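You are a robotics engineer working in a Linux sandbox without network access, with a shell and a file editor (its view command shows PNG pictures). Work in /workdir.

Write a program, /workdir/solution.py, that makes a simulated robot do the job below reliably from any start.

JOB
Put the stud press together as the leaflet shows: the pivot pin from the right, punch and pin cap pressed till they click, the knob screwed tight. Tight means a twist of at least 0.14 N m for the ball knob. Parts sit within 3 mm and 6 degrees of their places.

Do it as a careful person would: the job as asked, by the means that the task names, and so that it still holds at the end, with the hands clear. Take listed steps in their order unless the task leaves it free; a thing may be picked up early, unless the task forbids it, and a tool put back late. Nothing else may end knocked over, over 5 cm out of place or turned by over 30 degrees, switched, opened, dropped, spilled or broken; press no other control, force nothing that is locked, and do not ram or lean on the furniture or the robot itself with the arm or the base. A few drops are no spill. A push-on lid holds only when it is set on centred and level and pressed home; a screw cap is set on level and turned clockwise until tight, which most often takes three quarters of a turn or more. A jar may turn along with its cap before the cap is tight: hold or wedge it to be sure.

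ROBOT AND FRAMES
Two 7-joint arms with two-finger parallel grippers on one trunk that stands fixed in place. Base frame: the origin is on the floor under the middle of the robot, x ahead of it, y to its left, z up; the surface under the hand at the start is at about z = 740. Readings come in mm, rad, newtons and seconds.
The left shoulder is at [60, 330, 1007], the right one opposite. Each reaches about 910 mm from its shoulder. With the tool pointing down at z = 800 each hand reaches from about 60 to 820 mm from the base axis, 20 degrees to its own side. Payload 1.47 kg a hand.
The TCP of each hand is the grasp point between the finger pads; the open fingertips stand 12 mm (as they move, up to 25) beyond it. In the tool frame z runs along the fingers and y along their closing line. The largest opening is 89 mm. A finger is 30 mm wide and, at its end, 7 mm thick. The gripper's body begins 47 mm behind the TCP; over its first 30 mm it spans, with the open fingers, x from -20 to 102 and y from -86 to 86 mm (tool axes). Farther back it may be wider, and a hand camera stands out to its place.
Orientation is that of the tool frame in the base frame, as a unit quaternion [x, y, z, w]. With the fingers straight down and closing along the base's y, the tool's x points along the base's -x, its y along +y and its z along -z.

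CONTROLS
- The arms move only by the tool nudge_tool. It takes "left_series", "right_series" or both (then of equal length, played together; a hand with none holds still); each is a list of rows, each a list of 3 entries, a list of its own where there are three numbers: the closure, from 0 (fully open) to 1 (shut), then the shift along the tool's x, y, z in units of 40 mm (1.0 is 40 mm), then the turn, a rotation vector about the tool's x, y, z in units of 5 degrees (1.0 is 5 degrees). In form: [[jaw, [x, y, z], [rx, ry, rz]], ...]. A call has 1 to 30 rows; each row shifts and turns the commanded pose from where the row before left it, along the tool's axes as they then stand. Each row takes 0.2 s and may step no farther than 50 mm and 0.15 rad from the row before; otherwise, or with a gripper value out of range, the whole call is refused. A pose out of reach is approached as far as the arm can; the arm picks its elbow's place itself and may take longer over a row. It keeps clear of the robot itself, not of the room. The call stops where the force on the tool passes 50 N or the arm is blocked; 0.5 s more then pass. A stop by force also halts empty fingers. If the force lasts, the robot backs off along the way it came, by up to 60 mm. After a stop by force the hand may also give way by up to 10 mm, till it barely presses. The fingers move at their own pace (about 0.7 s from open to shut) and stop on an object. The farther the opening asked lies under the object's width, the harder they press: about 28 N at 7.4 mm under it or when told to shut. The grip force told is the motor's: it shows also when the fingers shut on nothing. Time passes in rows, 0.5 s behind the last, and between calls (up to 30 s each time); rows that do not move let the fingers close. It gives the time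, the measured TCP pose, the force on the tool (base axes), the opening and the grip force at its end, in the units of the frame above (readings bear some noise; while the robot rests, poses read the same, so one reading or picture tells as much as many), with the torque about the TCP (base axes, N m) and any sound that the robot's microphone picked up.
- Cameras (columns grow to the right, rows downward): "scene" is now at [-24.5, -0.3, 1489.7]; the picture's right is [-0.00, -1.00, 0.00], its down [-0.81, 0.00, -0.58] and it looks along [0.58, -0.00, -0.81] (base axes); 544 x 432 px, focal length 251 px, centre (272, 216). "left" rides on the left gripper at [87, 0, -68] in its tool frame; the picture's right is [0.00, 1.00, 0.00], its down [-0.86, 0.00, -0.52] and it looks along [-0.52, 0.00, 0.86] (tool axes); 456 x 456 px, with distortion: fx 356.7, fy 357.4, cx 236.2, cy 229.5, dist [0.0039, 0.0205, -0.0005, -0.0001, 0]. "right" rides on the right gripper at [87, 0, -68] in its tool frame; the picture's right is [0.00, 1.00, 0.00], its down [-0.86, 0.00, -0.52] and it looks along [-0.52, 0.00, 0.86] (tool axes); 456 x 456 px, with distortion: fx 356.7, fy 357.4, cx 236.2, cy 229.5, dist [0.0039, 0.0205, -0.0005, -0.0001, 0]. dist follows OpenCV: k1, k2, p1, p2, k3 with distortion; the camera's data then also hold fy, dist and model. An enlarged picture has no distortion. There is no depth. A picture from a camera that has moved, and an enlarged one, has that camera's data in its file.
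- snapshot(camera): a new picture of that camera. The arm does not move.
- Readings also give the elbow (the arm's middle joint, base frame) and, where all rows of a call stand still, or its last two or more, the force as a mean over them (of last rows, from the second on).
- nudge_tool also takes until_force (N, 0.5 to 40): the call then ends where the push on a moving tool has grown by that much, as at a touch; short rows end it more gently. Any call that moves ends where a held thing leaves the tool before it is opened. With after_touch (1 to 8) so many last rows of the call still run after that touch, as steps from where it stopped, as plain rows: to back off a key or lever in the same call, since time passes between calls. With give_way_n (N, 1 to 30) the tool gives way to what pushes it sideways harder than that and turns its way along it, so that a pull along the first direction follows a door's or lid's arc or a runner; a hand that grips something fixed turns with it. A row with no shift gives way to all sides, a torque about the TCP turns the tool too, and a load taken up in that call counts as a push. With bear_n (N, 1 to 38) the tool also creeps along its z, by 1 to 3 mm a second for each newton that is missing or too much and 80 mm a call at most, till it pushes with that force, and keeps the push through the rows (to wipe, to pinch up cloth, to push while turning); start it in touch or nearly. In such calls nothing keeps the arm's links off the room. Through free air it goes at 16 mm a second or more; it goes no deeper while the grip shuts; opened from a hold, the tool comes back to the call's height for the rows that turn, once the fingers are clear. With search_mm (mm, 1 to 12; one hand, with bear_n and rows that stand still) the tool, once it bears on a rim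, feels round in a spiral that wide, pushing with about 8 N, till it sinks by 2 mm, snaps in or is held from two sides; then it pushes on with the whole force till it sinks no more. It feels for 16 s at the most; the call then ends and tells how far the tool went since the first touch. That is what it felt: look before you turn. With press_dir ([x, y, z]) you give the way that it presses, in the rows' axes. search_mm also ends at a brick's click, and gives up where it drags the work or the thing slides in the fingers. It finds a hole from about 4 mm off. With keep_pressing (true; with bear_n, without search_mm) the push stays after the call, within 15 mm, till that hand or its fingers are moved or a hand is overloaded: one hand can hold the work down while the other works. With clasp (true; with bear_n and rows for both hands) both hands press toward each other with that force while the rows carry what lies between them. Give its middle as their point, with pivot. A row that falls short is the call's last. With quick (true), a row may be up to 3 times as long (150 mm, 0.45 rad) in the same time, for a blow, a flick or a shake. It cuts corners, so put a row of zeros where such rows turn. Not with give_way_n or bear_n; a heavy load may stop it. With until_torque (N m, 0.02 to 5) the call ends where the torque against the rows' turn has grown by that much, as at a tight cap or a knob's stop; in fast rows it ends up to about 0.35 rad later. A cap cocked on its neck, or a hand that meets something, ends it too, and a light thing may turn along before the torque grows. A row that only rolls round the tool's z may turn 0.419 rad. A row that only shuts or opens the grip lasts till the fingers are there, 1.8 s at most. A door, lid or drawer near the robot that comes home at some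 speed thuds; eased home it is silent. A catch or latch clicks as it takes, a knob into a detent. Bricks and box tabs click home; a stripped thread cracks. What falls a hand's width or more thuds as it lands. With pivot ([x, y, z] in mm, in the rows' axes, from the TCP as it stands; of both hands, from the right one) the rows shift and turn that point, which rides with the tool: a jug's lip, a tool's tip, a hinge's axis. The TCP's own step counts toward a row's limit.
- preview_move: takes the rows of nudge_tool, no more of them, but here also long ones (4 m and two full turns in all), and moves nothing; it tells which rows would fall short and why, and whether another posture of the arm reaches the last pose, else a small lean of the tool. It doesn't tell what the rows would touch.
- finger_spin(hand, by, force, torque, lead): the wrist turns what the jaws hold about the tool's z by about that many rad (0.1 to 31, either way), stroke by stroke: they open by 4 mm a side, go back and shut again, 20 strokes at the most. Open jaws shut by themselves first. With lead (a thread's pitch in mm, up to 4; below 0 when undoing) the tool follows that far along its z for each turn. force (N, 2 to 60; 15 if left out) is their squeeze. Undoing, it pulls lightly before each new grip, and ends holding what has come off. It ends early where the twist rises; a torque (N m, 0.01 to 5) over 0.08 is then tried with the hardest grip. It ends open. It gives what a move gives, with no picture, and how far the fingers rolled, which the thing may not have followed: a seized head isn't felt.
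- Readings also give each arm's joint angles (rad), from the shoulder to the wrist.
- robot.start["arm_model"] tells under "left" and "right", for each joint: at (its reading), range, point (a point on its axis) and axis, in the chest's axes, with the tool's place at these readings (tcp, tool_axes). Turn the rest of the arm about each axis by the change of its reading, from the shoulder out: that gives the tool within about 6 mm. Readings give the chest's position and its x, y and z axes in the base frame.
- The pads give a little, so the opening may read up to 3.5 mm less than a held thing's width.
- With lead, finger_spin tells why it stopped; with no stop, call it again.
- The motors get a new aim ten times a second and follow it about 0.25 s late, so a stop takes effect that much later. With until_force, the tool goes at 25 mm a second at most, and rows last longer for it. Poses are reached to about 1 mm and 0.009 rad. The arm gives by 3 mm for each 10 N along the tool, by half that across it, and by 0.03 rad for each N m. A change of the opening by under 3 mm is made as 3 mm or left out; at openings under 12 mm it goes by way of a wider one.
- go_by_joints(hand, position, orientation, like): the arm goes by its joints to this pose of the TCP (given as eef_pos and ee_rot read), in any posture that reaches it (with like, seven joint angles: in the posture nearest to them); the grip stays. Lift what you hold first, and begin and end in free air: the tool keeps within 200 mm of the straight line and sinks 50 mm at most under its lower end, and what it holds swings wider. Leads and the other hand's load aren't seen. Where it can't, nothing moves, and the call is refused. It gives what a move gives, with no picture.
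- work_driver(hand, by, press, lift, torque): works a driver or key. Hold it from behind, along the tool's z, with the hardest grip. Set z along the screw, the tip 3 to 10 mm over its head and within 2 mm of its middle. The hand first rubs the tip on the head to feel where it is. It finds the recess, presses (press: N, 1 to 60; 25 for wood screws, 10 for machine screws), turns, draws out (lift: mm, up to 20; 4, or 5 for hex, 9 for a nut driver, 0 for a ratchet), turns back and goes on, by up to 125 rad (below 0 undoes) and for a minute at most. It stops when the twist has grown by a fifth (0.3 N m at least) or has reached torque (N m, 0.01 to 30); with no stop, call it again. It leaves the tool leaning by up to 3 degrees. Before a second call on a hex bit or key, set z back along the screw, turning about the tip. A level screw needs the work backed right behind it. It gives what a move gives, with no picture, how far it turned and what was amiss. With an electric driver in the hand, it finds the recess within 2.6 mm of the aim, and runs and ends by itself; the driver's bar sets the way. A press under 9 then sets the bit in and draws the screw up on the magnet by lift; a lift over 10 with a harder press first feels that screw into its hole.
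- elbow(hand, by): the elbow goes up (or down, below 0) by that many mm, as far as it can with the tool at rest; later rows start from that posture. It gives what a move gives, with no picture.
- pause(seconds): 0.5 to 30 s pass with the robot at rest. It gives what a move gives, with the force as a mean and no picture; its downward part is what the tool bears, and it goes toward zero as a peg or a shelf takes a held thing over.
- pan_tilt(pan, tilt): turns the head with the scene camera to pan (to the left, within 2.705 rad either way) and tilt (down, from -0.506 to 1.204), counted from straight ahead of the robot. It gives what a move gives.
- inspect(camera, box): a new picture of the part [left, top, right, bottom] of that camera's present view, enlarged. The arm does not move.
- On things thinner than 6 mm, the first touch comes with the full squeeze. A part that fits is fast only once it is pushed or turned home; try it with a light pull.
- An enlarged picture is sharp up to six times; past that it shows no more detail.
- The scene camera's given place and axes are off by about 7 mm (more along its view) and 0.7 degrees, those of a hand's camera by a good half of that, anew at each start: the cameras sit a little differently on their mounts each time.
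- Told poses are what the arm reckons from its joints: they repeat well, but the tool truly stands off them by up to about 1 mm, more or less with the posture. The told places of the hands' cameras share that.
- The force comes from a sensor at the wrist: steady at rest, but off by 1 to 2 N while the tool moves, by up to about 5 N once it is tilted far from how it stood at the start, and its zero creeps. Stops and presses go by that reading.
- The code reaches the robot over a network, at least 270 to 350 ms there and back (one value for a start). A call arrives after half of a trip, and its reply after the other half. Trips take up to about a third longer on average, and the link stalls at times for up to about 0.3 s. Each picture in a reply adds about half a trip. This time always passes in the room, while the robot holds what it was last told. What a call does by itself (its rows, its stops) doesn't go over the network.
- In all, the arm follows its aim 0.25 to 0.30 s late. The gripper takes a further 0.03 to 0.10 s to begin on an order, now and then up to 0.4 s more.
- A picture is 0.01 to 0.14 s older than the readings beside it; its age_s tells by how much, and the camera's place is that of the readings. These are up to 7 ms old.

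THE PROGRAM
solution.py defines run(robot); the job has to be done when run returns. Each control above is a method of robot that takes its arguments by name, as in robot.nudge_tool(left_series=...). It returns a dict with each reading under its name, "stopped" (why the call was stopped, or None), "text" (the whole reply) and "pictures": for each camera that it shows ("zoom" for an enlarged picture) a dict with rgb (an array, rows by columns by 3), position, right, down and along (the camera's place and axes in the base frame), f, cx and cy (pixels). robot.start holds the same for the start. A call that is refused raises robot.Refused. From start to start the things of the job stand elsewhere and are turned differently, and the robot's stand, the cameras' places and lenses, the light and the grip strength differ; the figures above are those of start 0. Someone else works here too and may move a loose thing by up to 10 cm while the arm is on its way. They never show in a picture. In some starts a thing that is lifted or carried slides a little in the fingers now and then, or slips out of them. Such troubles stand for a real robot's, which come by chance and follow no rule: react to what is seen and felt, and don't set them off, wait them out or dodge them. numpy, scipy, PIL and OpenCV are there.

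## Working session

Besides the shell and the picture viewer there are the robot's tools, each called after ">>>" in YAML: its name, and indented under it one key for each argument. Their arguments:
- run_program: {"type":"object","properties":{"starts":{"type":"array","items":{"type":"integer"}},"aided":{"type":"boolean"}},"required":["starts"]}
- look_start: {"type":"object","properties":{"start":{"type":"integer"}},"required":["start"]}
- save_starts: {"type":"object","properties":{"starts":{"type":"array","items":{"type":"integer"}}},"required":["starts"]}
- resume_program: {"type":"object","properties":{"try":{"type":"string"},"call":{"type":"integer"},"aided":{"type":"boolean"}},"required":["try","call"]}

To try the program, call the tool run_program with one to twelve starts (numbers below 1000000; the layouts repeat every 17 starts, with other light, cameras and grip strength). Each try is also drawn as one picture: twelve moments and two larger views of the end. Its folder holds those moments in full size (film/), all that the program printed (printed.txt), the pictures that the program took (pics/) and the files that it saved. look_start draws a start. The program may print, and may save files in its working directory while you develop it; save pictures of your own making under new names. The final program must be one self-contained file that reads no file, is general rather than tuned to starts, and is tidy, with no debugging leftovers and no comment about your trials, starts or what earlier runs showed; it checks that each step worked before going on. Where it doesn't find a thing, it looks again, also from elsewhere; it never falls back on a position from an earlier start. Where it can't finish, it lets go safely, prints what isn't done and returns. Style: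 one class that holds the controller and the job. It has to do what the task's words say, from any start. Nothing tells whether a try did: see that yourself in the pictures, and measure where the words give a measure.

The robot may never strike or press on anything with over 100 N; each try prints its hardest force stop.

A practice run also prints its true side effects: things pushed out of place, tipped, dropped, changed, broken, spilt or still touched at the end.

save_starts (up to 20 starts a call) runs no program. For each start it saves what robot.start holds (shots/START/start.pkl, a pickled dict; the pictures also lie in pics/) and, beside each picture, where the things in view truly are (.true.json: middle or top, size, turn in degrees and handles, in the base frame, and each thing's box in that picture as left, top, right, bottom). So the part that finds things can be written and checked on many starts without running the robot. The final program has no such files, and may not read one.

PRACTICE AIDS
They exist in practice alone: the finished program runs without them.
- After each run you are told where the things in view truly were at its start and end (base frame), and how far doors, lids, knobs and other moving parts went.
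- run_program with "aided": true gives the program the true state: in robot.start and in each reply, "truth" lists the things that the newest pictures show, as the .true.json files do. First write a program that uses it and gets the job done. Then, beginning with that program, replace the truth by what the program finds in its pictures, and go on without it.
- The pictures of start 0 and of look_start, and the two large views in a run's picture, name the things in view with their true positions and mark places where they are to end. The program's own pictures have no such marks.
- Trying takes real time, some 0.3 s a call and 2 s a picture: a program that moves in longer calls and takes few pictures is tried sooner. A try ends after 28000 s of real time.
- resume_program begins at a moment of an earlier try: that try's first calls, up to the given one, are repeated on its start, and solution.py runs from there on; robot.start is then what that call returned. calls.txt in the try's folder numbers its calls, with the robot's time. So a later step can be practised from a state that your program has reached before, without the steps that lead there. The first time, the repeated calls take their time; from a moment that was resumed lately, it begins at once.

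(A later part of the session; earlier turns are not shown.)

```bash
cd /workdir && cat src/a_geom.py
```

```text
"""Assembles the stud press from its leaflet with two arms.

Lengths are in mm.  Everything is planned in the station frame: its origin lies on the board's
top under the ram's axis, x points from the lever's knob to the fork, y to the left, z up.
A part's own z axis is the way in which it is pushed home.
"""
import collections
import itertools
from types import SimpleNamespace

import cv2
import numpy as np
from numpy.linalg import inv, norm
from scipy.optimize import least_squares
from scipy.spatial.transform import Rotation


# ---------------------------------------------------------------- geometry

def pose(at=(0, 0, 0), turn=(0, 0, 0)):
    """A 4x4 pose from a position and a rotation vector in degrees, or a stack of such poses."""
    out = np.zeros(np.broadcast_shapes(np.shape(at), np.shape(turn))[:-1] + (4, 4))
    out[..., :3, :3] = Rotation.from_rotvec(np.radians(turn)).as_matrix()
    out[..., :3, 3], out[..., 3, 3] = at, 1
    return out


def carry(frame, points):
    """Points moved by one pose, or by each pose of a stack."""
    return points @ np.swapaxes(frame[..., :3, :3], -1, -2) + (
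        frame[:3, 3] if frame.ndim == 2 else frame[:, None, :3, 3])


def unit(vector):
    return np.asarray(vector, float) / np.maximum(norm(vector, axis=-1, keepdims=True), 1e-9)


def angle(a, b):
    """The angle between two directions, in degrees."""
    return np.degrees(np.arccos(np.clip(unit(a) @ unit(b), -1, 1)))


def realigned(old, new):
    """A round part's new pose, spun about its axis so that it differs least from the old one."""
    turn = unit(np.cross(old[:3, 2], new[:3, 2])) * angle(old[:3, 2], new[:3, 2])
    return pose(new[:3, 3], turn) @ pose(-old[:3, 3]) @ old


def box(x, y, z, frame=np.eye(4), fillet=0.0):
    ends = np.array([x, y, z], float)
    return 'box', frame @ pose(ends.mean(1)), np.r_[abs(ends[:, 1] - ends[:, 0]) / 2, fillet]


def lathe(profile, frame=np.eye(4)):
    """A body of revolution about z; its profile lists (z, radius) with z rising on the outside."""
    return 'lathe', frame, np.array(profile, float)


def moved(things, frame):
    return [(kind, frame @ at, data) for kind, at, data in things]


def solids(shapes, frame=np.eye(4)):
    """Shapes as boxes and cylinders: (kind, pose, half sizes)."""
    out = []
    for kind, at, data in shapes:
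        if kind == 'box':
            out.append((kind, frame @ at, data[:3]))
            continue
        for (z0, r0), (z1, r1) in zip(data, data[1:]):
            if z1 > z0 and min(r0, r1) > 0:
                middle = frame @ at
                middle[:3, 3] += middle[:3, 2] * (z0 + z1) / 2
                out.append(('cylinder', middle, np.array([min(r0, r1)] * 2 + [(z1 - z0) / 2])))
    return out


def distance(points, things, far=80.0):
    """The signed distance of each point from the nearest solid, up to far."""
    flat = points.reshape(-1, 3).astype(np.float32)
    out = np.full(len(flat), far, np.float32)
    low, high = flat.min(0) - far, flat.max(0) + far
    for kind, at, half in things:
        reach = abs(at[:3, :3]) @ half
        if (at[:3, 3] + reach < low).any() or (at[:3, 3] - reach > high).any():
            continue
        at = at.astype(np.float32)
        x, y, z = abs(at[:3, :3].T @ flat.T - (at[:3, 3] @ at[:3, :3])[:, None])
        if kind == 'ball':
            np.minimum(out, np.sqrt(x * x + y * y + z * z) - float(half[0]), out=out)
            continue
        if kind == 'cylinder':
            x = np.sqrt(x * x + y * y)
            y = np.full_like(x, -far)
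        x, y, z = x - float(half[0]), y - float(half[1]), z - float(half[2])
        outside = np.sqrt(np.maximum(x, 0) ** 2 + np.maximum(y, 0) ** 2 + np.maximum(z, 0) ** 2)
        np.minimum(out, outside + np.minimum(np.maximum(np.maximum(x, y), z), 0), out=out)
    return out.reshape(points.shape[:-1])


def skin(things, step):
    """Points on the surfaces of solids, about step apart."""
    out = []
    for kind, at, half in things:
        axes = [np.linspace(-h, h, int(2 * h / step) + 2) for h in half]
        if kind == 'box':
            grid = np.stack(np.meshgrid(*axes), -1).reshape(-1, 3)
            grid = grid[np.isclose(abs(grid), half).any(1)]
        else:
            round_ = np.linspace(0, 2 * np.pi, max(8, int(6.3 * half[0] / step)), endpoint=False)
            grid = np.array([[half[0] * np.cos(a), half[0] * np.sin(a), z] for a in round_ for z in axes[2]])
        out.append(carry(at, grid))
    return np.vstack(out)


def cover(points, eye, things, shrink=0.3):
    """The share of the way from each point to the eye at which it leaves the last solid; 0 if it is free."""
    out = np.zeros(len(points))
    for kind, at, half in things:
        start = (points - at[:3, 3]) @ at[:3, :3]
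        ray = (eye - at[:3, 3]) @ at[:3, :3] - start + 1e-7
        size = half - np.minimum(shrink, half / 2)
        low, high = (-size - start) / ray, (size - start) / ray
        near, far = np.minimum(low, high), np.maximum(low, high)
        if kind != 'box':
            n = 2 if kind == 'cylinder' else 3
            a, b = (ray[:, :n] ** 2).sum(1), (start[:, :n] * ray[:, :n]).sum(1)
            root = np.sqrt(np.maximum(b * b - a * ((start[:, :n] ** 2).sum(1) - size[0] ** 2), 0))
            near[:, :n], far[:, :n] = ((-b - root) / a)[:, None], ((-b + root) / a)[:, None]
        far = np.minimum(far.min(1), 1)
        out = np.maximum(out, far * (near.max(1) < far))
    return out


def outline(shapes, eye, step):
    """Points and tangents of the edges and silhouettes that the shapes show to the eye."""
    points, tangents = [np.zeros((0, 3))], [np.zeros((0, 3))]

    def line(at, a, b):
        count = int(norm(b - a) / step + 0.7)
        share = (np.arange(count)[:, None] + 0.5) / max(count, 1)
        points.append(carry(at, a + share * (b - a)))
        tangents.append(np.tile(at[:3, :3] @ unit(b - a), (count, 1)))

    for kind, at, data in shapes:
        local = (eye - at[:3, 3]) @ at[:3, :3]
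        if kind == 'box':
            core, fillet = data[:3] - data[3], data[3]
            for axis, one, two in itertools.product(range(3), (-1, 1), (-1, 1)):
                sign, along = np.roll([0, one, two], axis), np.eye(3)[axis]
                facing = (sign * local > data[:3]).sum()
                if facing:
                    out = unit(sign if facing == 2 else np.cross(along, local - sign * core))
                    middle = sign * core + out * np.sign(out @ sign) * fillet
                    line(at, middle - along * core, middle + along * core)
            continue
        slopes = unit(np.diff(data, axis=0))
        for i, (z, r) in enumerate(data):
            faces = slopes[max(i - 1, 0):i + 1]
            turn = np.linspace(0, 2 * np.pi, int(6.3 * r / step), endpoint=False)
            out = np.c_[np.cos(turn), np.sin(turn), 0 * turn]
            rim = out * r + [0, 0, z]
            front = [((out * dz - [0, 0, dr]) * (local - rim)).sum(1) > 0 for dz, dr in faces]
            smooth = len(faces) == 2 and faces[0] @ faces[1] > 0.9
            seen = front[0] ^ front[-1] if smooth else front[0] | front[-1]
            points.append(carry(at, rim[seen]))
            tangents.append(np.c_[-out[:, 1], out[:, 0], 0 * turn][seen] @ at[:3, :3].T)
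        for (z0, r0), (z1, r1) in zip(data, data[1:]):
            if z1 - z0 > 2:
                cosine = (r0 + (r1 - r0) / (z1 - z0) * (local[2] - z0)) / max(norm(local[:2]), 1e-6)
                for side in (-1, 1) if abs(cosine) < 1 else ():
                    turn = np.arctan2(local[1], local[0]) + side * np.arccos(cosine)
                    out = np.array([np.cos(turn), np.sin(turn), 0])
                    line(at, out * r0 + [0, 0, z0], out * r1 + [0, 0, z1])
    points, tangents = np.vstack(points), np.vstack(tangents)
    seen = cover(points, eye, solids(shapes), 1.2) == 0
    return points[seen], tangents[seen]


def fingertip(width):
    """How far the fingertips stand beyond the TCP at this opening."""
    return np.sqrt(55 ** 2 - (width / 2 - 9) ** 2) - 30.3


def gripper(width):
    """The two pads, and the rest of the hand, in the tool frame."""
    tip, half = fingertip(width), width / 2
    pads, rest = [], [
        box((-21, 25), (-52, 52), (-85, -46)), box((-38, 38), (-52, 52), (-165, -85)),
        box((-54, -28), (-21, 21), (-118, -80)), box((70, 109), (-13, 13), (-100, -60)),
        box((38, 88), (-6, 6), (-128, -85))]
    knuckle = 51 + 0.39 * width
    for s in (-1, 1):
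        pads.append(box((-15.5, 15.5), (s * half, s * (half + 6.5)), (tip - 39, tip)))
        rest += [box((-8, 8), (s * (half + 6.5), s * (half + 13)), (tip - 39, tip - 7)),
                 box((-14, 14), (s * half, s * (half + 19)), (-48, tip - 39)),
                 box((-7, 7), (s * (half + 19), s * knuckle), (-50 - 0.35 * width, tip - 54))]
    return pads, rest


def pointing(at, along, camera):
    """A tool pose from the fingers' direction and the side on which the camera is to ride."""
    out, across = pose(at), unit(np.cross(along, camera))
    out[:3, :3] = np.c_[np.cross(across, unit(along)), across, unit(along)]
    return out


def grasp(tilt, x, z, along=0.0):
    """A part's pose in the tool frame: the point along its axis lies at x, z between the pads."""
    return pose((x, 0, z), (0, tilt, 0)) @ pose((0, 0, -along))


# ---------------------------------------------------------------- pictures

def picture(camera, data, arms=()):
    """A view: one picture with its camera's data, the arms as they stood, and room for derived maps."""
    told = pose(data['position'])
    told[:3, :3] = Rotation.from_matrix(np.c_[data['right'], data['down'], data['along']]).as_matrix()
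    rgb = cv2.GaussianBlur(np.array(data['rgb'], np.float32), (0, 0), 0.8) + 2
    return SimpleNamespace(
        camera=camera, arms=arms, told=told, rgb=rgb, image=np.sqrt(rgb * (120 / np.median(rgb))) * 16, maps={},
        f=float(data['f']), centre=np.array([data['cx'], data['cy']], np.float32) - 0.5, size=np.array(rgb.shape[1::-1]))


def project(view, points):
    return points[..., :2] / np.maximum(points[..., 2:], 1) * view.f + view.centre


def inside(view, pixels, margin=0):
    return ((pixels > margin) & (pixels < view.size - 1 - margin)).all(-1)


def sample(view, values, pixels):
    """A map's values at some pixels; the map's border stands for all that lies outside."""
    x, y = (np.clip(pixels[..., i] + 0.5, 0, view.size[i] - 1).astype(np.int32) for i in (0, 1))
    return values.reshape((-1,) + values.shape[2:]).take(y * view.size[0] + x, axis=0)


def edge_map(view, blur):
    """The edges' directions as doubled angles, spread over about blur pixels."""
    blur = 1.5 ** round(np.log(np.clip(blur, 0.7, 25)) / np.log(1.5))
    if 'edges' not in view.maps:
        x, y = (cv2.Sobel(view.image, -1, i, 1 - i, scale=1 / 8) for i in (1, 0))
        xx, yy, xy = (x * x).sum(2), (y * y).sum(2), (x * y).sum(2)
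        view.maps['edges'] = np.dstack([yy - xx, -2 * xy]) / (cv2.dilate(xx + yy, np.ones((3, 3))) + 25)[..., None]
    if blur not in view.maps:
        near, wide = (cv2.GaussianBlur(view.maps['edges'], (0, 0), blur * k) for k in (1, 3))
        spread = (near - 0.6 * wide) * 1.3 * np.hypot(1, blur)
        spread /= np.maximum(norm(spread, axis=2, keepdims=True), 1)
        spread[[0, -1]] = spread[:, [0, -1]] = 0
        view.maps[blur] = spread.astype(np.float32)
    return view.maps[blur]


def tint_map(view, colour, white):
    """How much each pixel looks like a colour, from 0 to 1."""
    key = colour, *white
    if key not in view.maps:
        r, g, b = np.log(view.rgb / white).transpose(2, 0, 1)
        sign = {'red': r - g - 0.55, 'green': np.minimum(g - r - 0.12, g - b + 0.1),
                'yellow': np.minimum(g - b - 0.68, g - r + 0.6), 'white': np.minimum(b + 0.7, b - r + 0.65),
                'black': np.minimum(-0.45 - g, 0.25 - abs(r - g)),
                'steel': np.minimum(0.27 - abs(r - g - 0.07), g - b + 0.15)}[colour]
        view.maps[key] = cv2.GaussianBlur(np.clip(sign * 5 + 0.5, 0, 1), (0, 0), 1.5)
    return view.maps[key]


def nearest_edges(view, pixels, normals, reach):
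    """How far along its normal each pixel lies from an edge, and how clear that edge is."""
    steps = np.arange(-reach - 1, reach + 1.1, 0.5)
    profile = 0
    for aside in (-2, 0, 2):
        at = pixels[:, None] + normals[:, None] * steps[:, None] + normals[:, None, ::-1] * [aside, -aside]
        profile += cv2.remap(view.image, at.astype(np.float32), None, cv2.INTER_CUBIC,
                             borderMode=cv2.BORDER_REPLICATE) / 3
    slope = norm(profile[:, 2:] - profile[:, :-2], axis=2)
    before, here, after, steps = slope[:, :-2], slope[:, 1:-1], slope[:, 2:], steps[2:-2]
    peaks = (here >= before) * (here > after) * np.minimum(here, 12)
    best = np.arange(len(pixels)), (peaks * np.exp(-1.4 * (steps / reach) ** 2)).argmax(1)
    bend = np.minimum(before - 2 * here + after, -1e-6)
    return steps[best[1]] + np.clip(0.25 * (before - after)[best] / bend[best], -0.5, 0.5), peaks[best] / 12


# ---------------------------------------------------------------- the press and its parts

UP, DOWN = np.array([0.0, 0.0, 1.0]), (180, 0, 0)
TABLE, PLINTH, HOLDER = -9.0, 21.0, 41.2
PIVOT, LEVER_ARM, CHEEK = np.array([37.8, 0.0, 204.9]), 165.0, 14.6
WOOD = np.array([1.2, 1.0, 0.62])
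CAMERA = pose((87, 0, -68), (0, -31.16, 0)) @ pose(turn=(0, 0, 90))

FRAME = [
    lathe([(36.7, 17.9), (52.1, 17.9), (52.1, 5.8)]),
    lathe([(121.8, 0), (121.8, 17.9), (158.5, 17.9), (158.5, 10.8)]),
    box((21.7, 55.7), (6.1, CHEEK), (157.5, 217.4), fillet=1.2),
    box((21.7, 55.7), (-CHEEK, -6.1), (157.5, 217.4), fillet=1.2),
    lathe([(CHEEK, 4.1), (CHEEK, 0)], pose(PIVOT, (90, 0, 0))),
    lathe([(CHEEK, 4.1), (CHEEK, 0)], pose(PIVOT, (-90, 0, 0)))]
BOARD = [box((-45, 115), (-211, -179), (0, HOLDER), fillet=0.5),
         box((-135, 144.7), (-244.4, 244.4), (TABLE, 0), fillet=1.8)]
CASTING = [
    box((-105, 125), (-55.2, 55.2), (0, PLINTH), fillet=4.5), box((-28, 110), (-37, 37), (PLINTH, 36.7)),
    box((14, 62), (-14, 14), (123, 157)), box((55, 88), (-14, 14), (100, 146)),
    box((62, 103), (-14, 14), (36, 112)), box((52, 62), (-14, 14), (36, 46)),
    box((29.7, 55.7), (-6.1, 6.1), (157, 194.2)), box((48.7, 55.7), (-6.1, 6.1), (194.2, 210))]
RING = [lathe([(0, 18.5), (4.3, 18.5), (4.3, 13.3)], pose((77.8, 122.6, 0)))]
LEAFLET = [box((0, 1), (-210, 210), (0, 297), pose((-96, 0, 0), (0, 26.8, 0))), box((-50, 97), (-210, 210), (0, 80)),
           box((0, 80), (-210, 210), (80, 180))]
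BENCH = [box((-260, 700), (-1500, 1500), (-100, TABLE))]
NEIGHBOURS = [
    box((-185, 285), (-522, -268), (TABLE, 32)), box((-170, 270), (-505, -290), (TABLE, 62)),
    box((-90, 125), (282, 478), (TABLE, 36)), box((20, 200), (-800, -560), (TABLE, 90)),
    box((230, 700), (-1200, -520), (TABLE, 280))]

SHAPES = {
    'die': [lathe([(-12.3, 0), (-12.3, 11), (-11.3, 12), (0, 12), (0, 5), (11, 5), (12, 4), (12, 0)])],
    'spring': [lathe([(-26, 11), (-26, 13), (0, 13), (0, 11)])],
    'ram': [lathe([(-10, 0), (-10, 13), (-9, 14), (0, 14), (0, 9.5), (84.5, 9.5), (86, 8), (86, 4.4)])],
    'punch': [lathe([(-14, 0), (-10.8, 8.8), (0, 8.8), (0, 3.5), (10, 3.5), (11, 2.5), (11, 0)])],
    'lever': [box((-6, LEVER_ARM - 10), (-6, 6), (-10, 10)),
              lathe([(-22, 0), (-22, 3), (-21, 4), (-10, 4), (-10, 11), (-9, 12), (10, 12), (10, 0)],
                    pose((LEVER_ARM, 0, 0)))],
    'pin': [lathe([(-13.3, 0), (-13.3, 9), (-12.3, 10), (0, 10), (0, 4), (30, 4), (30, 3), (40, 3), (40, 0)])],
    'cap': [lathe([(-15, 0), (-15, 7), (-13, 9), (0, 9), (0, 3.5)])],
    'knob': [lathe([(-22 - 17 * np.cos(a), 17 * np.sin(a)) for a in np.radians(range(0, 141, 20))]
                   + [(0, 11), (0, 4)])]}
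COILS = [lathe([(z + dz, r) for z in np.linspace(-25, -1, 6) for dz, r in ((-0.9, 11.5), (0, 13), (0.9, 11.5))])]
SOCKETS = {'die': pose((-20, -195, HOLDER), DOWN), 'punch': pose((35, -195, HOLDER), DOWN),
           'pin': pose((90, -195, HOLDER), DOWN)}
GOALS = {
    'die': pose((0, 0, 52.1), DOWN), 'spring': pose((0, 0, 158.5), DOWN), 'ram': pose((0, 0, 184.5), DOWN),
    'punch': pose((0, 0, 98.5)), 'lever': pose(PIVOT, (0, 180, 0)),
    'pin': pose(PIVOT - [0, CHEEK, 0], (-90, 0, 0)), 'cap': pose(PIVOT + [0, CHEEK, 0], (90, 0, 0)),
    'knob': pose(PIVOT + [-LEVER_ARM, 0, 10], DOWN)}
HOVER = {'die': 17, 'spring': 10, 'ram': 92, 'punch': -8, 'lever': 30, 'pin': 46, 'cap': 16, 'knob': 18}
WATCHED = {'die': [(0, 0, 8), (0, 0, -3)], 'spring': [(0, 0, -2), (0, 0, -13)], 'ram': [(0, 0, 15), (0, 0, 80)],
           'punch': [(0, 0, 6)], 'lever': [(25, 0, -10), (60, 0, 0)], 'pin': [(0, 0, -3)], 'cap': [(0, 0, -3)],
           'knob': [(0, 0, -3), (0, 0, -12)]}
SPARE = 20
# Grips as (the part's pose in the tool frame, its width there).  A part can be fitted from a grip
# on its head; a grip on its stem serves to pass it to the other hand the right way round.
HEAD_GRIPS = {
    'die': [(grasp(-70, -20.2, 16), 24), (grasp(-80, -18.7, 15), 24), (grasp(-90, -17, 14.5), 24)],
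    'spring': [(grasp(0, 0, 32), 26), (grasp(-90, -18, 14), 26), (grasp(90, 18, 14), 26)],
    'ram': [(grasp(0, 0, 25.5), 28)],
    'punch': [(grasp(90, 16.7, 17.5), 17.6), (grasp(100, 16.7, 15), 17.6), (grasp(0, 0, 26.5), 17.6)],
    'lever': [(pose((-90, 0, 17)), 12), (pose((90, 0, 17), (0, 0, 180)), 12),
              (pose((-90, 0, 20), (90, 0, 0)), 20), (pose((-90, 0, 20), (-90, 0, 0)), 20)],
    'pin': [(grasp(0, 0, 26.5), 20), (grasp(-90, -17.5, 16.5), 20), (grasp(90, 17.5, 16.5), 20)],
    'cap': [(grasp(0, 0, 27), 18), (grasp(0, 0, 31.5), 18), (grasp(-90, -17.5, 17.5), 18), (grasp(90, 17.5, 17.5), 18)],
    'knob': [(grasp(0, 0, 15, -22), 34)]}
STEM_GRIPS = {
    'die': [(grasp(180, 0, 26.5), 10)],
    'ram': [(grasp(180, 0, 0, 86), 19), (grasp(-90, 0, 16, 36), 19), (grasp(90, 0, 16, 36), 19)],
    'punch': [(grasp(180, 0, 26.5), 7)],
    'pin': [(grasp(180, 0, 0, 40), 8)],
    'cap': [(grasp(180, 0, 18.5), 18)],
    'knob': [(grasp(tilt, 0, 13, -22), 34) for tilt in (-90, 90)]}

# What the eye goes by: shapes, colour, points that have this colour, and the tilts at which a thing rests.
LOOKS = {
    'press': (FRAME + BOARD + CASTING[:1] + RING, 'green', [(0, 0, 140), (20, 0, 36), (40, 10, 180)], [0]),
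    'leaflet': (LEAFLET[:1], 'white', [(-78, y, 10) for y in (-200, -100, 0, 100, 200)], [0]),
    'lever': (SHAPES['lever'], 'red', [(x, 0, 0) for x in (10, 60, 110, 150)], [180, 90, -90]),
    'knob': (SHAPES['knob'], 'black', [(0, 0, -22)], [180, 107]),
    'cap': (SHAPES['cap'], 'yellow', [(5, 0, -8), (0, 5, -8), (0, -5, -8)], [180, 0, 90]),
    'ram': (SHAPES['ram'], 'steel', [(0, 0, z) for z in (0, 25, 50, 77)], [0, 93, 65, 45, 180]),
    'spring': (COILS, 'steel', [(0, 0, -13)], [180, 90]),
    'die': (SHAPES['die'], 'yellow', [(0, 0, -6), (0, 0, 6)], [0, 90, 120]),
    'punch': (SHAPES['punch'], 'black', [(0, 0, -6), (0, 0, 3)], [90, 115]),
    'pin': (SHAPES['pin'], 'steel', [(0, 0, -6), (0, 0, 20)], [0, 100])}
MIDDLES = {name: np.mean(look[2], 0) for name, look in LOOKS.items()}
ROUND = [name for name in SHAPES if name != 'lever']
```

```bash
cd /workdir && cat src/b_arm.py
```

```text
Plan = collections.namedtuple('Plan', 'cost path posture')


class StudPress:
    """The controller of the two arms and the assembly job."""

    def __init__(self, robot):
        self.robot = robot
        self.read = dict(robot.start)
        self.hands = ('left', 'right')
        self.rng = np.random.default_rng(1)
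        self.jaw = dict.fromkeys(self.hands, 0.0)
        self.aim = {}       # the commanded tool poses in the base frame, where they are known
        self.plain = {camera: picture(camera, data) for camera, data in robot.start['pictures'].items()}
        self.station = dict.fromkeys(self.plain, pose((0, 0, 749)))  # as each arm or camera reckons it
        self.mount = dict.fromkeys(self.plain, np.eye(4))            # each camera's offset from its told place
        self.white = {}     # what each camera makes of neutral grey
        self.sightings = {camera: [] for camera in self.mount}
        self.parts = {}     # the poses of the parts that no hand holds
        self.held = {}      # hand: (part, its pose in the tool frame)
        self.leaflet = []
        self.views = []     # pictures in which the loose parts still lie as they do now
        self.templates = {}
        self.clicks = 0
        self.done = []

    # ------------------------------------------------------------ readings

    def call(self, control, **arguments):
        reply = getattr(self.robot, control)(**arguments)
        self.read.update(reply)
        self.clicks += 'click' in reply['text']
        return reply

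    def other(self, hand):
        return 'left' if hand == 'right' else 'right'

    def joints(self, hand):
        return np.array(self.read[hand + '_joint angles'], float)

    def width(self, hand):
        return float(self.read[hand + '_grip_width'])

    def force(self, hand):
        return np.array(self.read[hand + '_ft_force']) @ self.station[hand][:3, :3]

    def tool(self, hand):
        told = np.eye(4)
        told[:3, :3] = Rotation.from_quat(self.read[hand + '_ee_rot']).as_matrix()
        told[:3, 3] = self.read[hand + '_eef_pos']
        return inv(self.station[hand]) @ told

    # ------------------------------------------------------------ kinematics

    def forward(self, hand, postures):
        """The tool's pose, and a point and the axis of each joint, for each posture."""
        model = self.robot.start['arm_model'][hand]
        chest = np.eye(4)
        chest[:3, :3], chest[:3, 3] = np.transpose(self.robot.start['chest axes']), self.robot.start['chest position']
        link = np.tile(inv(self.station[hand]) @ chest, (len(postures), 1, 1))
        points, axes = [], []
        for turn, point, axis in zip((postures - model['at']).T, np.array(model['point']), unit(model['axis'])):
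            points.append(link[:, :3, :3] @ point + link[:, :3, 3])
            axes.append(link[:, :3, :3] @ axis)
            cross, turn = np.cross(np.eye(3), axis), turn[:, None, None]
            joint = np.tile(np.eye(4), (len(postures), 1, 1))
            joint[:, :3, :3] += np.sin(turn) * cross + (1 - np.cos(turn)) * (cross @ cross)
            joint[:, :3, 3] = point - joint[:, :3, :3] @ point
            link = link @ joint
        tool = np.eye(4)
        tool[:3, :3], tool[:3, 3] = np.transpose(model['tool_axes']), model['tcp']
        return link @ tool, np.stack(points, 1), np.stack(axes, 1)

    def limits(self, hand):
        """Joint ranges that leave room for short straight moves and keep the arm off itself."""
        low, high = np.transpose(self.robot.start['arm_model'][hand]['range'])
        return low + [0.3, 0.3, 0.3, 0.4, 0.3, 0.35, 0.3], high - [0.3, 0.3, 0.3, 0.3, 0.3, 0.55, 0.3]

    def inverse(self, hand, targets, postures, rounds=30):
        """Postures near the given ones for these tool poses, and how freely each moves (0: missed)."""
        low, high = self.limits(hand)
        for _ in range(rounds):
            tools, points, axes = self.forward(hand, postures)
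            turn = Rotation.from_matrix(targets[..., :3, :3] @ tools[:, :3, :3].transpose(0, 2, 1)).as_rotvec()
            error = np.c_[(targets[..., :3, 3] - tools[:, :3, 3]) / 300, turn]
            jacobian = np.concatenate([np.cross(axes, tools[:, None, :3, 3] - points) / 300, axes], 2)
            square = jacobian.transpose(0, 2, 1) @ jacobian
            step = (jacobian @ np.linalg.solve(square + 1e-3 * np.eye(6), error[..., None]))[..., 0]
            step *= np.minimum(1, 0.6 / np.maximum(abs(step).max(1, keepdims=True), 1e-9))
            postures = np.clip(postures + step, low, high)
        return postures, np.sqrt(abs(np.linalg.eigvalsh(square)[:, 0])) * (norm(error, axis=1) < 4e-3)

    # ------------------------------------------------------------ clearances

    def links(self, hand, postures):
        """Balls that cover the arm from the shoulder to the flange, and the tool's pose."""
        tools, points, axes = self.forward(hand, postures)
        shoulder, upper, elbow, wrist, flange = (points[:, i] for i in (1, 2, 3, 5, 6))
        forearm = axes[:, 4] * ((wrist - elbow) * axes[:, 4]).sum(1, keepdims=True)
        back = tools[:, :3, 2]
        balls = [shoulder + (upper - shoulder) * s for s in (0.55, 0.8, 1)] + [elbow]
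        balls += [wrist - forearm * s for s in (0.9, 0.75, 0.6, 0.45, 0.3, 0.15, 0)]
        balls += [wrist + axes[:, 5] * 30, wrist - axes[:, 5] * 30, flange - back * 90, flange - back * 45]
        return np.stack(balls, 1), np.array([70.0] * 4 + [55] * 7 + [50, 50, 52, 46]), tools

    def body(self, hand, posture=None):
        """An arm with its hand, as solids: as it stands, or in the given posture."""
        balls, radii, tools = self.links(hand, (self.joints(hand) if posture is None else posture)[None])
        tool = self.tool(hand) if posture is None else tools[0]
        out = [('ball', pose(at), np.full(3, radius)) for at, radius in zip(balls[0], radii)]
        return out + solids(sum(gripper(self.width(hand)), []), tool)

    def holder(self, name):
        return next((hand for hand in self.held if self.held[hand][0] == name), None)

    def place(self, name):
        """A part's pose, wherever it is."""
        hand = self.holder(name)
        return self.tool(hand) @ self.held[hand][1] if hand else self.parts[name]

    def put(self, name, at):
        """Notes a part's pose, wherever it is."""
        hand = self.holder(name)
        if hand:
            self.held[hand] = name, inv(self.tool(hand)) @ at
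        else:
            self.parts[name] = at

    def fixtures(self, without=()):
        """The press, the board and the parts on them, as solids."""
        out = solids(FRAME + BOARD + CASTING + RING)
        for name, at in self.parts.items():
            if name not in without:
                out += solids(SHAPES[name], at)
        return out

    def room(self, hand, without=(), alone=False):
        """All that this hand has to keep off."""
        trunk = [lathe([(700, 70), (1010, 70)], pose((60, y, 0))) for y in (-330, 330)]
        trunk += [lathe([(700, 50), (1550, 50)], pose((-40, 0, 0))), box((-200, 150), (-450, 450), (600, 760))]
        out = self.fixtures(without) + solids(BENCH + NEIGHBOURS + self.leaflet) + solids(trunk, inv(self.station[hand]))
        if len(self.parts) + len(self.held) < len(SHAPES):
            out += solids([box((-250, 300), (-300, 320), (TABLE, 100))])
        if not alone:
            out += self.body(self.other(hand))
            name = self.held.get(self.other(hand), [None])[0]
            if name and name not in without:
                out += solids(SHAPES[name], self.place(name))
        return out

    def hand_gap(self, tools, width, things, step=9):
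        """The hand's clearance at each tool pose; all but the pads count as 3 mm bigger."""
        pads, rest = gripper(width)
        pads, rest = skin(solids(pads), step * 0.7), np.vstack([skin(solids(rest[:5]), step * 2.2),
                                                               skin(solids(rest[5:]), step * 1.3)])
        return np.minimum(distance(carry(tools, pads), things, 40).min(1),
                          distance(carry(tools, rest), things, 43).min(1) - 3)

    def arm_gap(self, hand, postures, things):
        balls, radii, _ = self.links(hand, postures)
        return (distance(balls, things, 130) - radii).min(1)

    def travel_gap(self, hand, postures, things):
        """The least clearance of the arm, the hand and its load in each posture."""
        tools = self.forward(hand, postures)[0]
        gap = np.minimum(self.arm_gap(hand, postures, things), self.hand_gap(tools, self.width(hand), things, 15))
        if hand in self.held:
            name, grip = self.held[hand]
            gap = np.minimum(gap, distance(carry(tools, skin(solids(SHAPES[name], grip), 10)), things, 40).min(1))
        return gap

    # ------------------------------------------------------------ planning

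    def postures(self, hand, paths, things, seeds=20):
        """For each path of tool poses the best posture at its start and a cost (inf: none will do)."""
        paths = np.array(paths)
        now = self.joints(hand)
        low, high = self.limits(hand)
        starts = np.array([0.6, -0.1, -0.3, 1.9, 0, 1.2, 0]) + self.rng.uniform(-1, 1, (seeds, 7)) * [
            1.4, 0.8, 1.3, 0.4, 2.4, 0.8, 2.6]
        starts[0] = now
        which = np.repeat(np.arange(len(paths)), seeds)
        found, cost, first = np.tile(starts, (len(paths), 1)), np.zeros(len(which)), None
        for k in range(paths.shape[1]):
            before = found
            found, ease = self.inverse(hand, paths[which, k], before, 10 if k else 30)
            gap = self.arm_gap(hand, found, things)
            spare = np.minimum(found - low, high - found)
            cost += (np.maximum(0.35 - spare, 0).sum(1) * 3 + np.maximum(0.22 - ease, 0) * 12
                     + np.maximum(40 - gap, 0) / 30) / paths.shape[1]
            if k == 0:
                first = found
                cost += norm(found - now, axis=1) * 0.12 + np.maximum(abs(found[:, 2]) - 1.4, 0)
            good = (ease > 0.07) & (gap > 8) & ((abs(found - before).max(1) < 0.8) | (k == 0))
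            found, cost, first, which = found[good], cost[good], first[good], which[good]
            if not len(which):
                break
        best = [(np.inf, None)] * len(paths)
        for i in np.argsort(-cost):
            best[which[i]] = cost[i], first[i]
        return best

    def route(self, hand, goal):
        """Postures that lead to the goal posture through free air, joined by straight joint moves."""
        things, start = self.room(hand), self.joints(hand)
        ends = np.array([start, goal])
        end_gaps, end_tools = self.travel_gap(hand, ends, things), self.forward(hand, ends)[0]

        def free(a, b):
            way = np.linspace(a, b, int(norm(b - a) / 0.06) + 3)
            off = norm(way[:, None] - ends, axis=2)
            need = np.minimum(25, (end_gaps - 1.5 + 25 * off).min(1))
            return all((self.travel_gap(hand, way[k::3], things) > need[k::3]).all() for k in (1, 2, 0))

        if free(start, goal):
            return [goal]
        trees = [[[start]], [[goal]]]
        for tree, tool in zip(trees, end_tools):
            for shift in (UP * 70, UP * 160, UP * 260, -tool[:3, 2] * 90, UP * 120 - tool[:3, 2] * 120):
                raised = self.inverse(hand, pose(shift) @ tool, tree[0][0][None], 12)[0][0]
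                if free(tree[0][0], raised):
                    tree.append([tree[0][0], raised])
        for a, b in sorted(itertools.product(*trees), key=lambda ab: sum(
                norm(np.diff(ab[0] + ab[1][::-1], axis=0), axis=1))):
            if free(a[-1], b[-1]):
                return a[1:] + b[::-1]
        vias = start + (goal - start) * self.rng.uniform(0, 1, (240, 1)) + self.rng.normal(0, 0.55, (240, 7))
        vias = np.clip(vias, *self.limits(hand))
        vias = vias[self.travel_gap(hand, vias, things) > 35]
        for via in sorted(vias, key=lambda q: norm(q - ends, axis=1).sum())[:70]:
            links = []
            for tree in trees:
                links.append(next((branch for branch in tree[::-1] if free(branch[-1], via)), None))
                if links[-1] is None:
                    break
            else:
                return links[0][1:] + [via] + links[1][::-1]
        raise RuntimeError(f'no free way for the {hand} arm')

    # ------------------------------------------------------------ moving

    def swing(self, hand, posture, target=None, splits=3):
        """One straight joint move; a long or refused one is halved."""
        start = self.joints(hand)
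        if abs(posture - start).max() < 1.5:
            told = self.station[hand] @ (self.forward(hand, posture[None])[0][0] if target is None else target)
            try:
                reply = self.call('go_by_joints', hand=hand, position=told[:3, 3].tolist(), like=posture.tolist(),
                                  orientation=Rotation.from_matrix(told[:3, :3]).as_quat().tolist())
            except self.robot.Refused:
                splits -= 1
                if splits <= 0:
                    raise RuntimeError(f'the {hand} arm refuses its way')
            else:
                self.aim[hand] = None if reply['stopped'] else told
                self.check_hold(hand)
                if reply['stopped']:
                    raise RuntimeError(f"the {hand} arm was stopped: {reply['stopped']}")
                return
        self.swing(hand, (start + posture) / 2, None, splits)
        self.swing(hand, posture, target, splits)

    def travel(self, hand, target, posture=None):
        """Takes the tool through free air to a pose."""
        if posture is None:
            posture = self.postures(hand, [[target]], self.room(hand), 60)[0][1]
            if posture is None:
                raise RuntimeError(f'a pose is out of reach of the {hand} arm')
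        way = self.route(hand, posture)
        for via in way[:-1]:
            self.swing(hand, via)
        self.swing(hand, posture, target)

    def nudge(self, hand, rows, **options):
        reply = self.call('nudge_tool', **{hand + '_series': rows}, **options)
        if reply['stopped'] or 'bear_n' in options or 'give_way_n' in options:
            self.aim[hand] = None
        self.check_hold(hand)
        return reply

    def slide(self, hand, target, step=20, **options):
        """Moves the tool straight to a pose; tells whether it got there unstopped."""
        start = self.tool(hand) if self.aim.get(hand) is None else inv(self.station[hand]) @ self.aim[hand]
        move = inv(start) @ target
        turn = Rotation.from_matrix(move[:3, :3]).as_rotvec(degrees=True)
        count = min(30, int(max(norm(move[:3, 3]) / step, norm(turn) / 5)) + 1)
        rows = [[self.jaw[hand], (move[:3, 3] @ pose(turn=turn * i / count)[:3, :3] / count / 40).tolist(),
                 (turn / count / 5).tolist()] for i in range(count)]
        self.aim[hand] = self.station[hand] @ target
        return not self.nudge(hand, rows, **options)['stopped']

    def stay(self, hand, count=1, **options):
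        """Rows that don't move."""
        return self.nudge(hand, [[self.jaw[hand], [0, 0, 0], [0, 0, 0]]] * count, **options)

    def check_hold(self, hand):
        if hand in self.held and self.width(hand) < 3:
            raise RuntimeError(f'the {self.held.pop(hand)[0]} slipped out')

    def open_to(self, hand, width):
        self.jaw[hand] = float(np.clip(1 - width / 89, 0, 1))
        return self.stay(hand)

    def park(self, hand):
        """Takes a hand out of the other one's way."""
        side = 1 if hand == 'left' else -1
        target = inv(self.station[hand]) @ pose((340, side * 420, 1120), (0, 180, 0))
        if norm(self.tool(hand)[:3, 3] - target[:3, 3]) > 20:
            self.travel(hand, target)
```

```bash
cd /workdir && cat src/d_job.py; cat dev/devbase.py dev/build.sh dev/last.sh dev/e5.py
```

```text
    # ------------------------------------------------------------ taking parts

    def best(self, hand, paths, things, widths, extra=0.0, tries=24):
        """Of some paths the one with the most room and the best posture, as a plan."""
        paths = np.array(paths)
        gaps = np.min([self.hand_gap(paths.reshape(-1, 4, 4), width, things) for width in widths], axis=0)
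        gaps = gaps.reshape(len(paths), -1)
        costs = np.maximum(10 - gaps, 0).mean(1) * 0.25 + np.where(gaps.min(1) > 0.4, extra, np.inf)
        order = [i for i in np.argsort(costs)[:tries] if np.isfinite(costs[i])]
        plans = [Plan(costs[i] + cost, paths[i], posture)
                 for i, (cost, posture) in zip(order, self.postures(hand, paths[order], things) if order else [])]
        return min([Plan(np.inf, None, None)] + plans, key=lambda plan: plan.cost)

    def spins(self, name):
        return [pose(turn=(0, 0, turn)) for turn in range(0, 360, 15 if name in ROUND else 360)]

    def plan_pick(self, hand, name, grip, width, at=None, things=None):
        at = self.place(name) if at is None else at
        paths = [[at @ spin @ inv(grip) @ pose((0, 0, -back)) for back in (55, 25, 0)] for spin in self.spins(name)]
        return self.best(hand, paths, things or self.room(hand, [name]), (width + SPARE, width))

    def plan_fit(self, hand, name, grip, width, alone=False):
        """A way to the part's place on which the hand's camera can see it."""
        paths, blind, backs = [], [], (HOVER[name], min(HOVER[name], 0))
        for spin in self.spins(name):
            hover, home = (GOALS[name] @ pose((0, 0, -back)) @ spin @ inv(grip) for back in backs)
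            paths.append([hover @ pose((0, 0, -45)), hover, home])
            blind.append(cover(GOALS[name][None, :3, 3] - 5 * GOALS[name][:3, 2], (home @ CAMERA)[:3, 3], solids(FRAME))[0])
        things = self.room(hand, [name] + ['ram'] * (name == 'punch'), alone)
        return self.best(hand, paths, things, (width + 8, width), 2.0 * np.sign(blind))

    def lose(self, name, trouble):
        self.parts.pop(name, None)
        raise RuntimeError(trouble)

    def pick(self, hand, name, grip, width):
        """Takes a part from where it lies, or from the other hand."""
        giver, plan = self.holder(name), self.plan_pick(hand, name, grip, width)
        if plan.path is None:
            raise RuntimeError(f'the {hand} hand finds no room at the {name}')
        self.open_to(hand, width + SPARE)
        self.travel(hand, plan.path[0], plan.posture)
        before = self.place(name)
        if giver:
            self.measure(name, self.hands, (3, 1, 3), (2, 5, 2))
        elif name not in self.done and self.measure(name, [hand], (3, 3, 0.6), (0.5, 0.5, 4)).max() < 0.1:
            self.lose(name, f'the {name} is no longer where it was')
        target = self.place(name) @ inv(before) @ plan.path[-1]
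        self.slide(hand, target @ pose((0, 0, -35)))
        if not self.slide(hand, target, until_force=7):
            self.lose(name, f'the {hand} hand met something on its way to the {name}')
        self.open_to(hand, 0)
        if not -4 < self.width(hand) - width < 2:
            self.lose(name, f'the {hand} hand missed the {name}')
        if giver:
            self.let_go(giver)
        self.held[hand] = name, grip
        self.parts.pop(name)

    def let_go(self, hand, back=50):
        name, grip = self.held.pop(hand)
        self.parts[name] = self.tool(hand) @ grip
        self.open_to(hand, self.width(hand) + 12)
        self.slide(hand, self.tool(hand) @ pose((0, 0, -back)), 12)

    def pass_over(self, giver, grips):
        """Holds a part out and takes it with the other hand in one of these grips; tells if there was a way."""
        taker, (name, grip) = self.other(giver), self.held[giver]
        side = 1 if giver == 'left' else -1
        offers = [[pose((-30, 0, 290), (-side * pitch, 0, 0)) @ pose(turn=(0, 180, 0)) @ pose(turn=(0, 0, roll))]
                  for pitch in (90, 50, 10) for roll in range(0, 360, 45)]
        around = self.room(giver, alone=True)
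        found = self.postures(giver, offers, around)
        droop = [2 * (name == 'ram') * norm((offer[0] @ grip)[:2, 2]) for offer in offers]
        choices = []
        for i in np.argsort([cost + sag for (cost, _), sag in zip(found, droop)]):
            cost, posture = found[i]
            if np.isfinite(cost) and sum(np.isfinite(choice[0]) for choice in choices) < 6:
                things = around + self.body(giver, posture)
                choices += [(cost + droop[i] + 0.3 * k
                             + self.plan_pick(taker, name, *new, offers[i][0] @ grip, things).cost, i, k)
                            for k, new in enumerate(grips)]
        cost, i, k = min(choices + [(np.inf, 0, 0)])
        if np.isfinite(cost):
            self.park(taker)
            self.travel(giver, offers[i][0], found[i][1])
            self.pick(taker, name, *grips[k])
        return np.isfinite(cost)

    def fetch(self, name, hands):
        """Gets a part into one of these hands so that it can be fitted; tells the hand."""
        fits = {(hand, k): self.plan_fit(hand, name, *grip, True).cost + 0.3 * k
                for hand in hands for k, grip in enumerate(HEAD_GRIPS[name])}
        fitter, stems = min(fits, key=fits.get)[0], STEM_GRIPS.get(name, [])
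        finals = {hand: [grip for k, grip in enumerate(HEAD_GRIPS[name]) if np.isfinite(fits.get((hand, k), np.inf))]
                  for hand in self.hands}
        if not self.holder(name):
            self.survey()
            ways = [(cost, hand, HEAD_GRIPS[name][k]) for (hand, k), cost in fits.items() if np.isfinite(cost)]
            if not self.held:
                ways += [(10, self.other(fitter), grip) for grip in stems]
                ways += [(20, fitter, grip) for grip in HEAD_GRIPS[name] + stems if stems]
            costs = [cost + self.plan_pick(hand, name, *grip, things=self.room(hand, [name], not self.held)).cost
                     for cost, hand, grip in ways]
            if not np.isfinite(min(costs + [np.inf])):
                raise RuntimeError(f'no hand can take the {name}')
            _, hand, grip = ways[np.argmin(costs)]
            if not self.held:
                self.park(self.other(hand))
            self.pick(hand, name, *grip)
            self.slide(hand, pose(UP * 55) @ self.tool(hand))
        for _ in range(4):
            hand = self.holder(name)
            grip, taker = self.held[hand][1], self.other(hand)
            if any(angle(grip[:3, 2], final[:3, 2]) < 25 and norm(grip[:3, 3] - final[:3, 3]) < 15
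                   for final, _ in finals[hand]):
                return hand
            if not (self.pass_over(hand, finals[taker]) or self.pass_over(hand, stems + HEAD_GRIPS[name])):
                break
        raise RuntimeError(f"the {name} can't be gripped the right way")

    # ------------------------------------------------------------ fitting parts

    def tool_for(self, name, back):
        """The tool's pose that holds a part so many mm before its place."""
        hand, goal = self.holder(name), GOALS[name] @ pose((0, 0, -back))
        return (realigned(self.place(name), goal) if name in ROUND else goal) @ inv(self.held[hand][1])

    def short(self, name):
        """How far a part still is from its place, along the way in."""
        return (GOALS[name][:3, 3] - self.place(name)[:3, 3]) @ GOALS[name][:3, 2]

    def present(self, name, backs=(20, 0), focus=None):
        """Holds a part in line before its place, as the cameras see it from each distance back."""
        hand = self.holder(name)
        helper = self.other(hand)
        if helper not in self.held:
            self.park(helper)
        plan = self.plan_fit(hand, name, self.held[hand][1], self.width(hand))
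        if plan.path is None:
            raise RuntimeError(f'no room to fit the {name}')
        self.travel(hand, plan.path[0], plan.posture)
        self.slide(hand, plan.path[1] @ pose((0, 0, -backs[0])))
        if helper not in self.held:
            swept = [solid for tool in plan.path for solid in solids(sum(gripper(self.width(hand) + 12), []), tool)]
            points = carry(np.array([self.place(name), GOALS[name]]), np.array(WATCHED[name], float)).reshape(-1, 3)
            self.watch(helper, points, points[0] - (self.tool(hand) @ CAMERA)[:3, 3], swept, name)
        for back, size in zip(backs, (1, 0.4)):
            if size < 1:
                self.slide(hand, self.tool_for(name, HOVER[name]) @ pose((0, 0, -back)), 8)
            self.measure(name, self.plain, np.multiply((3, 1, 3), size), np.multiply((1.5, 4, 1.5), size), focus)
        self.slide(hand, self.tool_for(name, HOVER[name]) @ pose((0, 0, -backs[-1])), 8)

    def seat(self, name, force=10):
        """Pushes a part that is in line into its place, feeling for the way in if it sticks."""
        hand, axis = self.holder(name), GOALS[name][:3, 2]
        self.slide(hand, self.tool_for(name, -2.5), 4, until_force=6)
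        if self.short(name) > 1.5:
            self.stay(hand, 2, bear_n=force, search_mm=3, press_dir=(axis @ self.tool(hand)[:3, :3]).tolist())
        if self.short(name) > 2.5:
            raise RuntimeError(f"the {name} doesn't go in")

    def check(self, name, focus=None):
        """Makes sure that the cameras see a part in its place."""
        self.parts[name] = GOALS[name]
        if self.measure(name, self.plain, (1.5,) * 3, (2,) * 3, focus).max() < 0.1:
            self.lose(name, f"the {name} isn't in its place")
        off = inv(GOALS[name]) @ self.parts[name]
        if norm(off[:3, 3]) > 2.7 or angle(off[:3, 2], UP) > 6:
            raise RuntimeError(f"the {name} doesn't sit right")

    def drop_in(self, name):
        """Sets the die, the spring or the ram into its place from above."""
        hand = self.fetch(name, self.hands)
        self.present(name)
        self.seat(name)
        self.let_go(hand)
        self.check(name)

    def recover(self):
        """Backs both hands away from where a step went wrong."""
        for hand in self.hands:
            name = self.held.get(hand, [None])[0]
            if name is None:
                self.open_to(hand, min(self.width(hand) + 12, 89))
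                self.slide(hand, self.tool(hand) @ pose((0, 0, -45)), until_force=12)
            elif norm(self.place(name)[:3, 3] - GOALS[name][:3, 3]) < HOVER[name]:
                self.slide(hand, pose(GOALS[name][:3, 2] * (self.short(name) - HOVER[name])) @ self.tool(hand), 8)

    def attempt(self, step, *arguments):
        for _ in range(4):
            try:
                return step(*arguments)
            except RuntimeError as trouble:
                print(f'Trying again: {trouble}.')
                self.recover()
        raise RuntimeError('gave up')


import time as _time, pickle as _pickle
from PIL import Image as _Image
NAMES={'cup die':'die','return spring':'spring','press ram':'ram','stud punch':'punch','press lever':'lever','pivot pin':'pin','pin cap':'cap','ball knob':'knob'}
_log=open('log.txt','a')
def log(*a):
    print(*[np.round(x,2).tolist() if isinstance(x,(np.ndarray,float,np.floating)) else x for x in a],file=_log,flush=True)
def print(*a,file=None,flush=True,_p=print): _p(*a,file=_log,flush=True)
class Dev(StudPress):
    def call(self,control,**k):
        self.n=getattr(self,'n',0)+1
        try: r=super().call(control,**k)
        except self.robot.Refused as e:
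            log(f'#{self.n}',control,'REFUSED',e); raise
        h=k.get('hand') or ('left' if 'left_series' in k else 'right' if 'right_series' in k else None)
        if h:
            known=('time','left_','right_','chest','head pan','left joints','right joints')
            extra=[l for l in r['text'].split('\n') if not l.startswith(known)]
            log(f'#{self.n} t{r["time"]:.0f}',control[:5],h[0],self.tool(h)[:3,3].round(1),'w',self.width(h),'F',self.force(h).round(1),{a:np.round(b,2).tolist() for a,b in k.items() if a not in('hand','position','orientation','like','left_series','right_series')} or '',
                ('dq',round(float(abs(self.joints(h)-k['like']).max()),2),self.joints(h).round(1).tolist()) if 'like' in k else '',' | '.join(extra))
        else: log(f'#{self.n}',control,k.get('camera',''))
        for t in r.get('truth',[]):
            self.truth=getattr(self,'truth',{}); self.truth[t['name']]=t
        return r
    def note(self,name,views,at,rough,fine,ev,sh):
        m=lambda T: carry(T,MIDDLES[name]); self.k=getattr(self,'k',0)+1
        t=[t for n,t in getattr(self,'truth',{}).items() if NAMES.get(n)==name]
        log(f'  M{self.k}',name,''.join(v.camera[0] for v in views),'at',fine[:3,3].round(1),'ax',fine[:3,2].round(3).tolist(),'d',(m(fine)-m(at)).round(1),round(float(angle(at[:3,2],fine[:3,2])),1),'r-f',round(float(norm(m(fine)-m(rough))),1),'ev',ev,'sh',sh if sh is not ev else '',
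            ('true',(np.array(t[0]['centre'])-self.S0[:3,3]).tolist(),t[0]['tilt']) if t and hasattr(self,'S0') else '')
        ims=[]
        for v in views[-4:]:
            im=np.clip(v.rgb-2,0,255).astype(np.uint8).copy(); E=self.eye(v)
            for nm,T,col in ((name,fine,(255,0,255)),('press',np.eye(4),(0,255,255))):
                p=carry(T,outline(LOOKS[nm][0],(inv(T)@E)[:3,3],1.0)[0]); p=p[cover(p,E[:3,3],self.screens(v,nm)+(solids(SHAPES[name],fine) if nm=='press' else []),1.5)==0]
                u=project(v,carry(inv(E),p)); u=np.round(u[inside(v,u)]).astype(int); im[u[:,1],u[:,0]]=col
            if im.shape[0]>500:
                u=project(v,carry(inv(E),m(fine))).astype(int); im=np.array(_Image.fromarray(im).crop((u[0]-220,u[1]-220,u[0]+220,u[1]+220)))
            ims.append(np.pad(im,((0,456-im.shape[0]),(0,0),(0,0))))
        if ims: _Image.fromarray(np.hstack(ims)).save(f'M{self.k:02d}_{name}.jpg',quality=92)
    def true_station(self):
        self.truth={t['name']:t for t in self.robot.start['truth']}
        c=self.truth['press frame']['centre']; return pose((c[0]-10,c[1],749))
    def true_pos(self,name):
        t=[t for n,t in self.truth.items() if NAMES.get(n)==name][0]
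        return np.array(t['centre'])-self.S0[:3,3],t['yaw'],t['tilt']
    def see(self,name=None,box=None):
        if box is None:
            r=self.call('snapshot',camera='scene')
        else: r=self.call('inspect',camera='scene',box=box)
        if name: log('  TRUE',name,*self.true_pos(name))
    def zoom(self,cam,point,radius):
        if cam=='scene':
            p=self.robot.start['pictures']['scene']; C=np.eye(4); C[:3,:3]=np.c_[p['right'],p['down'],p['along']]; C[:3,3]=p['position']; C=inv(self.S0)@C; W,H=544,432
        else: p=self.robot.start['pictures'][cam]; C=self.tool(cam)@CAMERA; W=H=456
        x,y,z=carry(inv(C),np.array([point],float))[0]; u,v,r=p['cx']+p['f']*x/z,p['cy']+p['f']*y/z,p['f']*radius/z
        b=[int(np.clip(a,0,m)) for a,m in zip((u-r,v-r,u+r,v+r),(W,H,W,H))]
        return self.call('inspect',camera=cam,box=b)
    def true_parts(self):
        self.parts=dict(SOCKETS)
        for n,(h,turn) in {'ram':(10,(0,0,0)),'spring':(0,DOWN),'cap':(0,DOWN),'knob':(0,DOWN)}.items():
            self.parts[n]=pose(self.true_pos(n)[0]*[1,1,0]+[0,0,h],turn)
        c,yaw,_=self.true_pos('lever')
        self.parts['lever']=pose((c[0],c[1],10),(0,0,yaw+90))@pose((83.5,0,0),(0,180,0))
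def pack(v):
    d=dict(vars(v)); d['maps']={}; d.pop('image'); d['rgb']=cv2.imencode('.png',np.clip(v.rgb-1.5,0,255).astype(np.uint8))[1]; return d
def dump(s,name):
    d={k:v for k,v in s.__dict__.items() if k not in('robot','read','templates','sightings','views','plain')}
    d['read']={k:v for k,v in s.read.items() if k!='pictures'}; d['views']=[pack(v) for v in s.views]
    d['plain']={k:pack(v) for k,v in s.plain.items()}
    _pickle.dump(d,open(name,'wb'))

def unpack(d):
    v=SimpleNamespace(**d); v.rgb=cv2.imdecode(v.rgb,1).astype(np.float32)+2; v.image=np.sqrt(v.rgb*(120/np.median(v.rgb)))*16; return v
def resumed(robot,path):
    d=_pickle.load(open(path,'rb')); now=dict(robot.start)
    robot.start.update({k:d['read'][k] for k in('arm_model','chest axes','chest position')}); robot.start['pictures']={}
    s=Dev(robot); s.__dict__.update(d); s.n0=s.n; s.k=0; s.views=[unpack(v) for v in s.views]; s.plain={k:unpack(v) for k,v in s.plain.items()}
    return s
#!/bin/bash
# dev build: sources + dev helpers + given experiment
cd /workdir; cat src/[a-y]_*.py dev/devbase.py "$@" > solution.py; python3 -m py_compile solution.py
#!/bin/bash
# usage: last.sh [run-dir-prefix] ; env A=1 shows all moves, W width, F=from pattern
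d=$(ls -d /workdir/runs/${1}* | tail -1); echo $d
python3 - "$d" <<'PY'
import sys,re,os
d=sys.argv[1]; A=os.environ.get('A'); W=int(os.environ.get('W',250)); F=os.environ.get('F'); N=int(os.environ.get('N',400))
on=not F; n=0
for l in open(d+'/log.txt'):
    l=l.rstrip()
    if F and re.search(F,l): on=True
    if not on or re.match(r'#\d+ (inspect|snapshot)',l): continue
    m=re.search(r"\('dq', ([\d.]+), \[.*\]\)",l)
    l=re.sub(r"\('dq', ([\d.]+), \[.*\]\)",r'dq\1',l)
    if not A and (re.search(r'dq0\.[01]\d*$',l) or re.search(r'nudge .*F \[[^\]]*\]$',l)): continue
    l=re.sub(r'; the commanded pose now lies.*','',l).replace('the force on the tool changed by as much as was asked','force').replace(' (left hand)','').replace(' (right hand)','')
    print(re.sub(r'  +',' ',l.replace(', ',' '))[:W]); n+=1
    if n>=N: break
PY
tail -3 $d/printed.txt
def run(robot):
    s=resumed(robot,'/workdir/runs/019_start10/s0.pkl')
    for name in ('die','spring','ram'):
        log('=====',name)
        s.attempt(s.drop_in,name); s.done.append(name); dump(s,f's_{name}.pkl'); log('CHECKPOINT',name,s.n)
```

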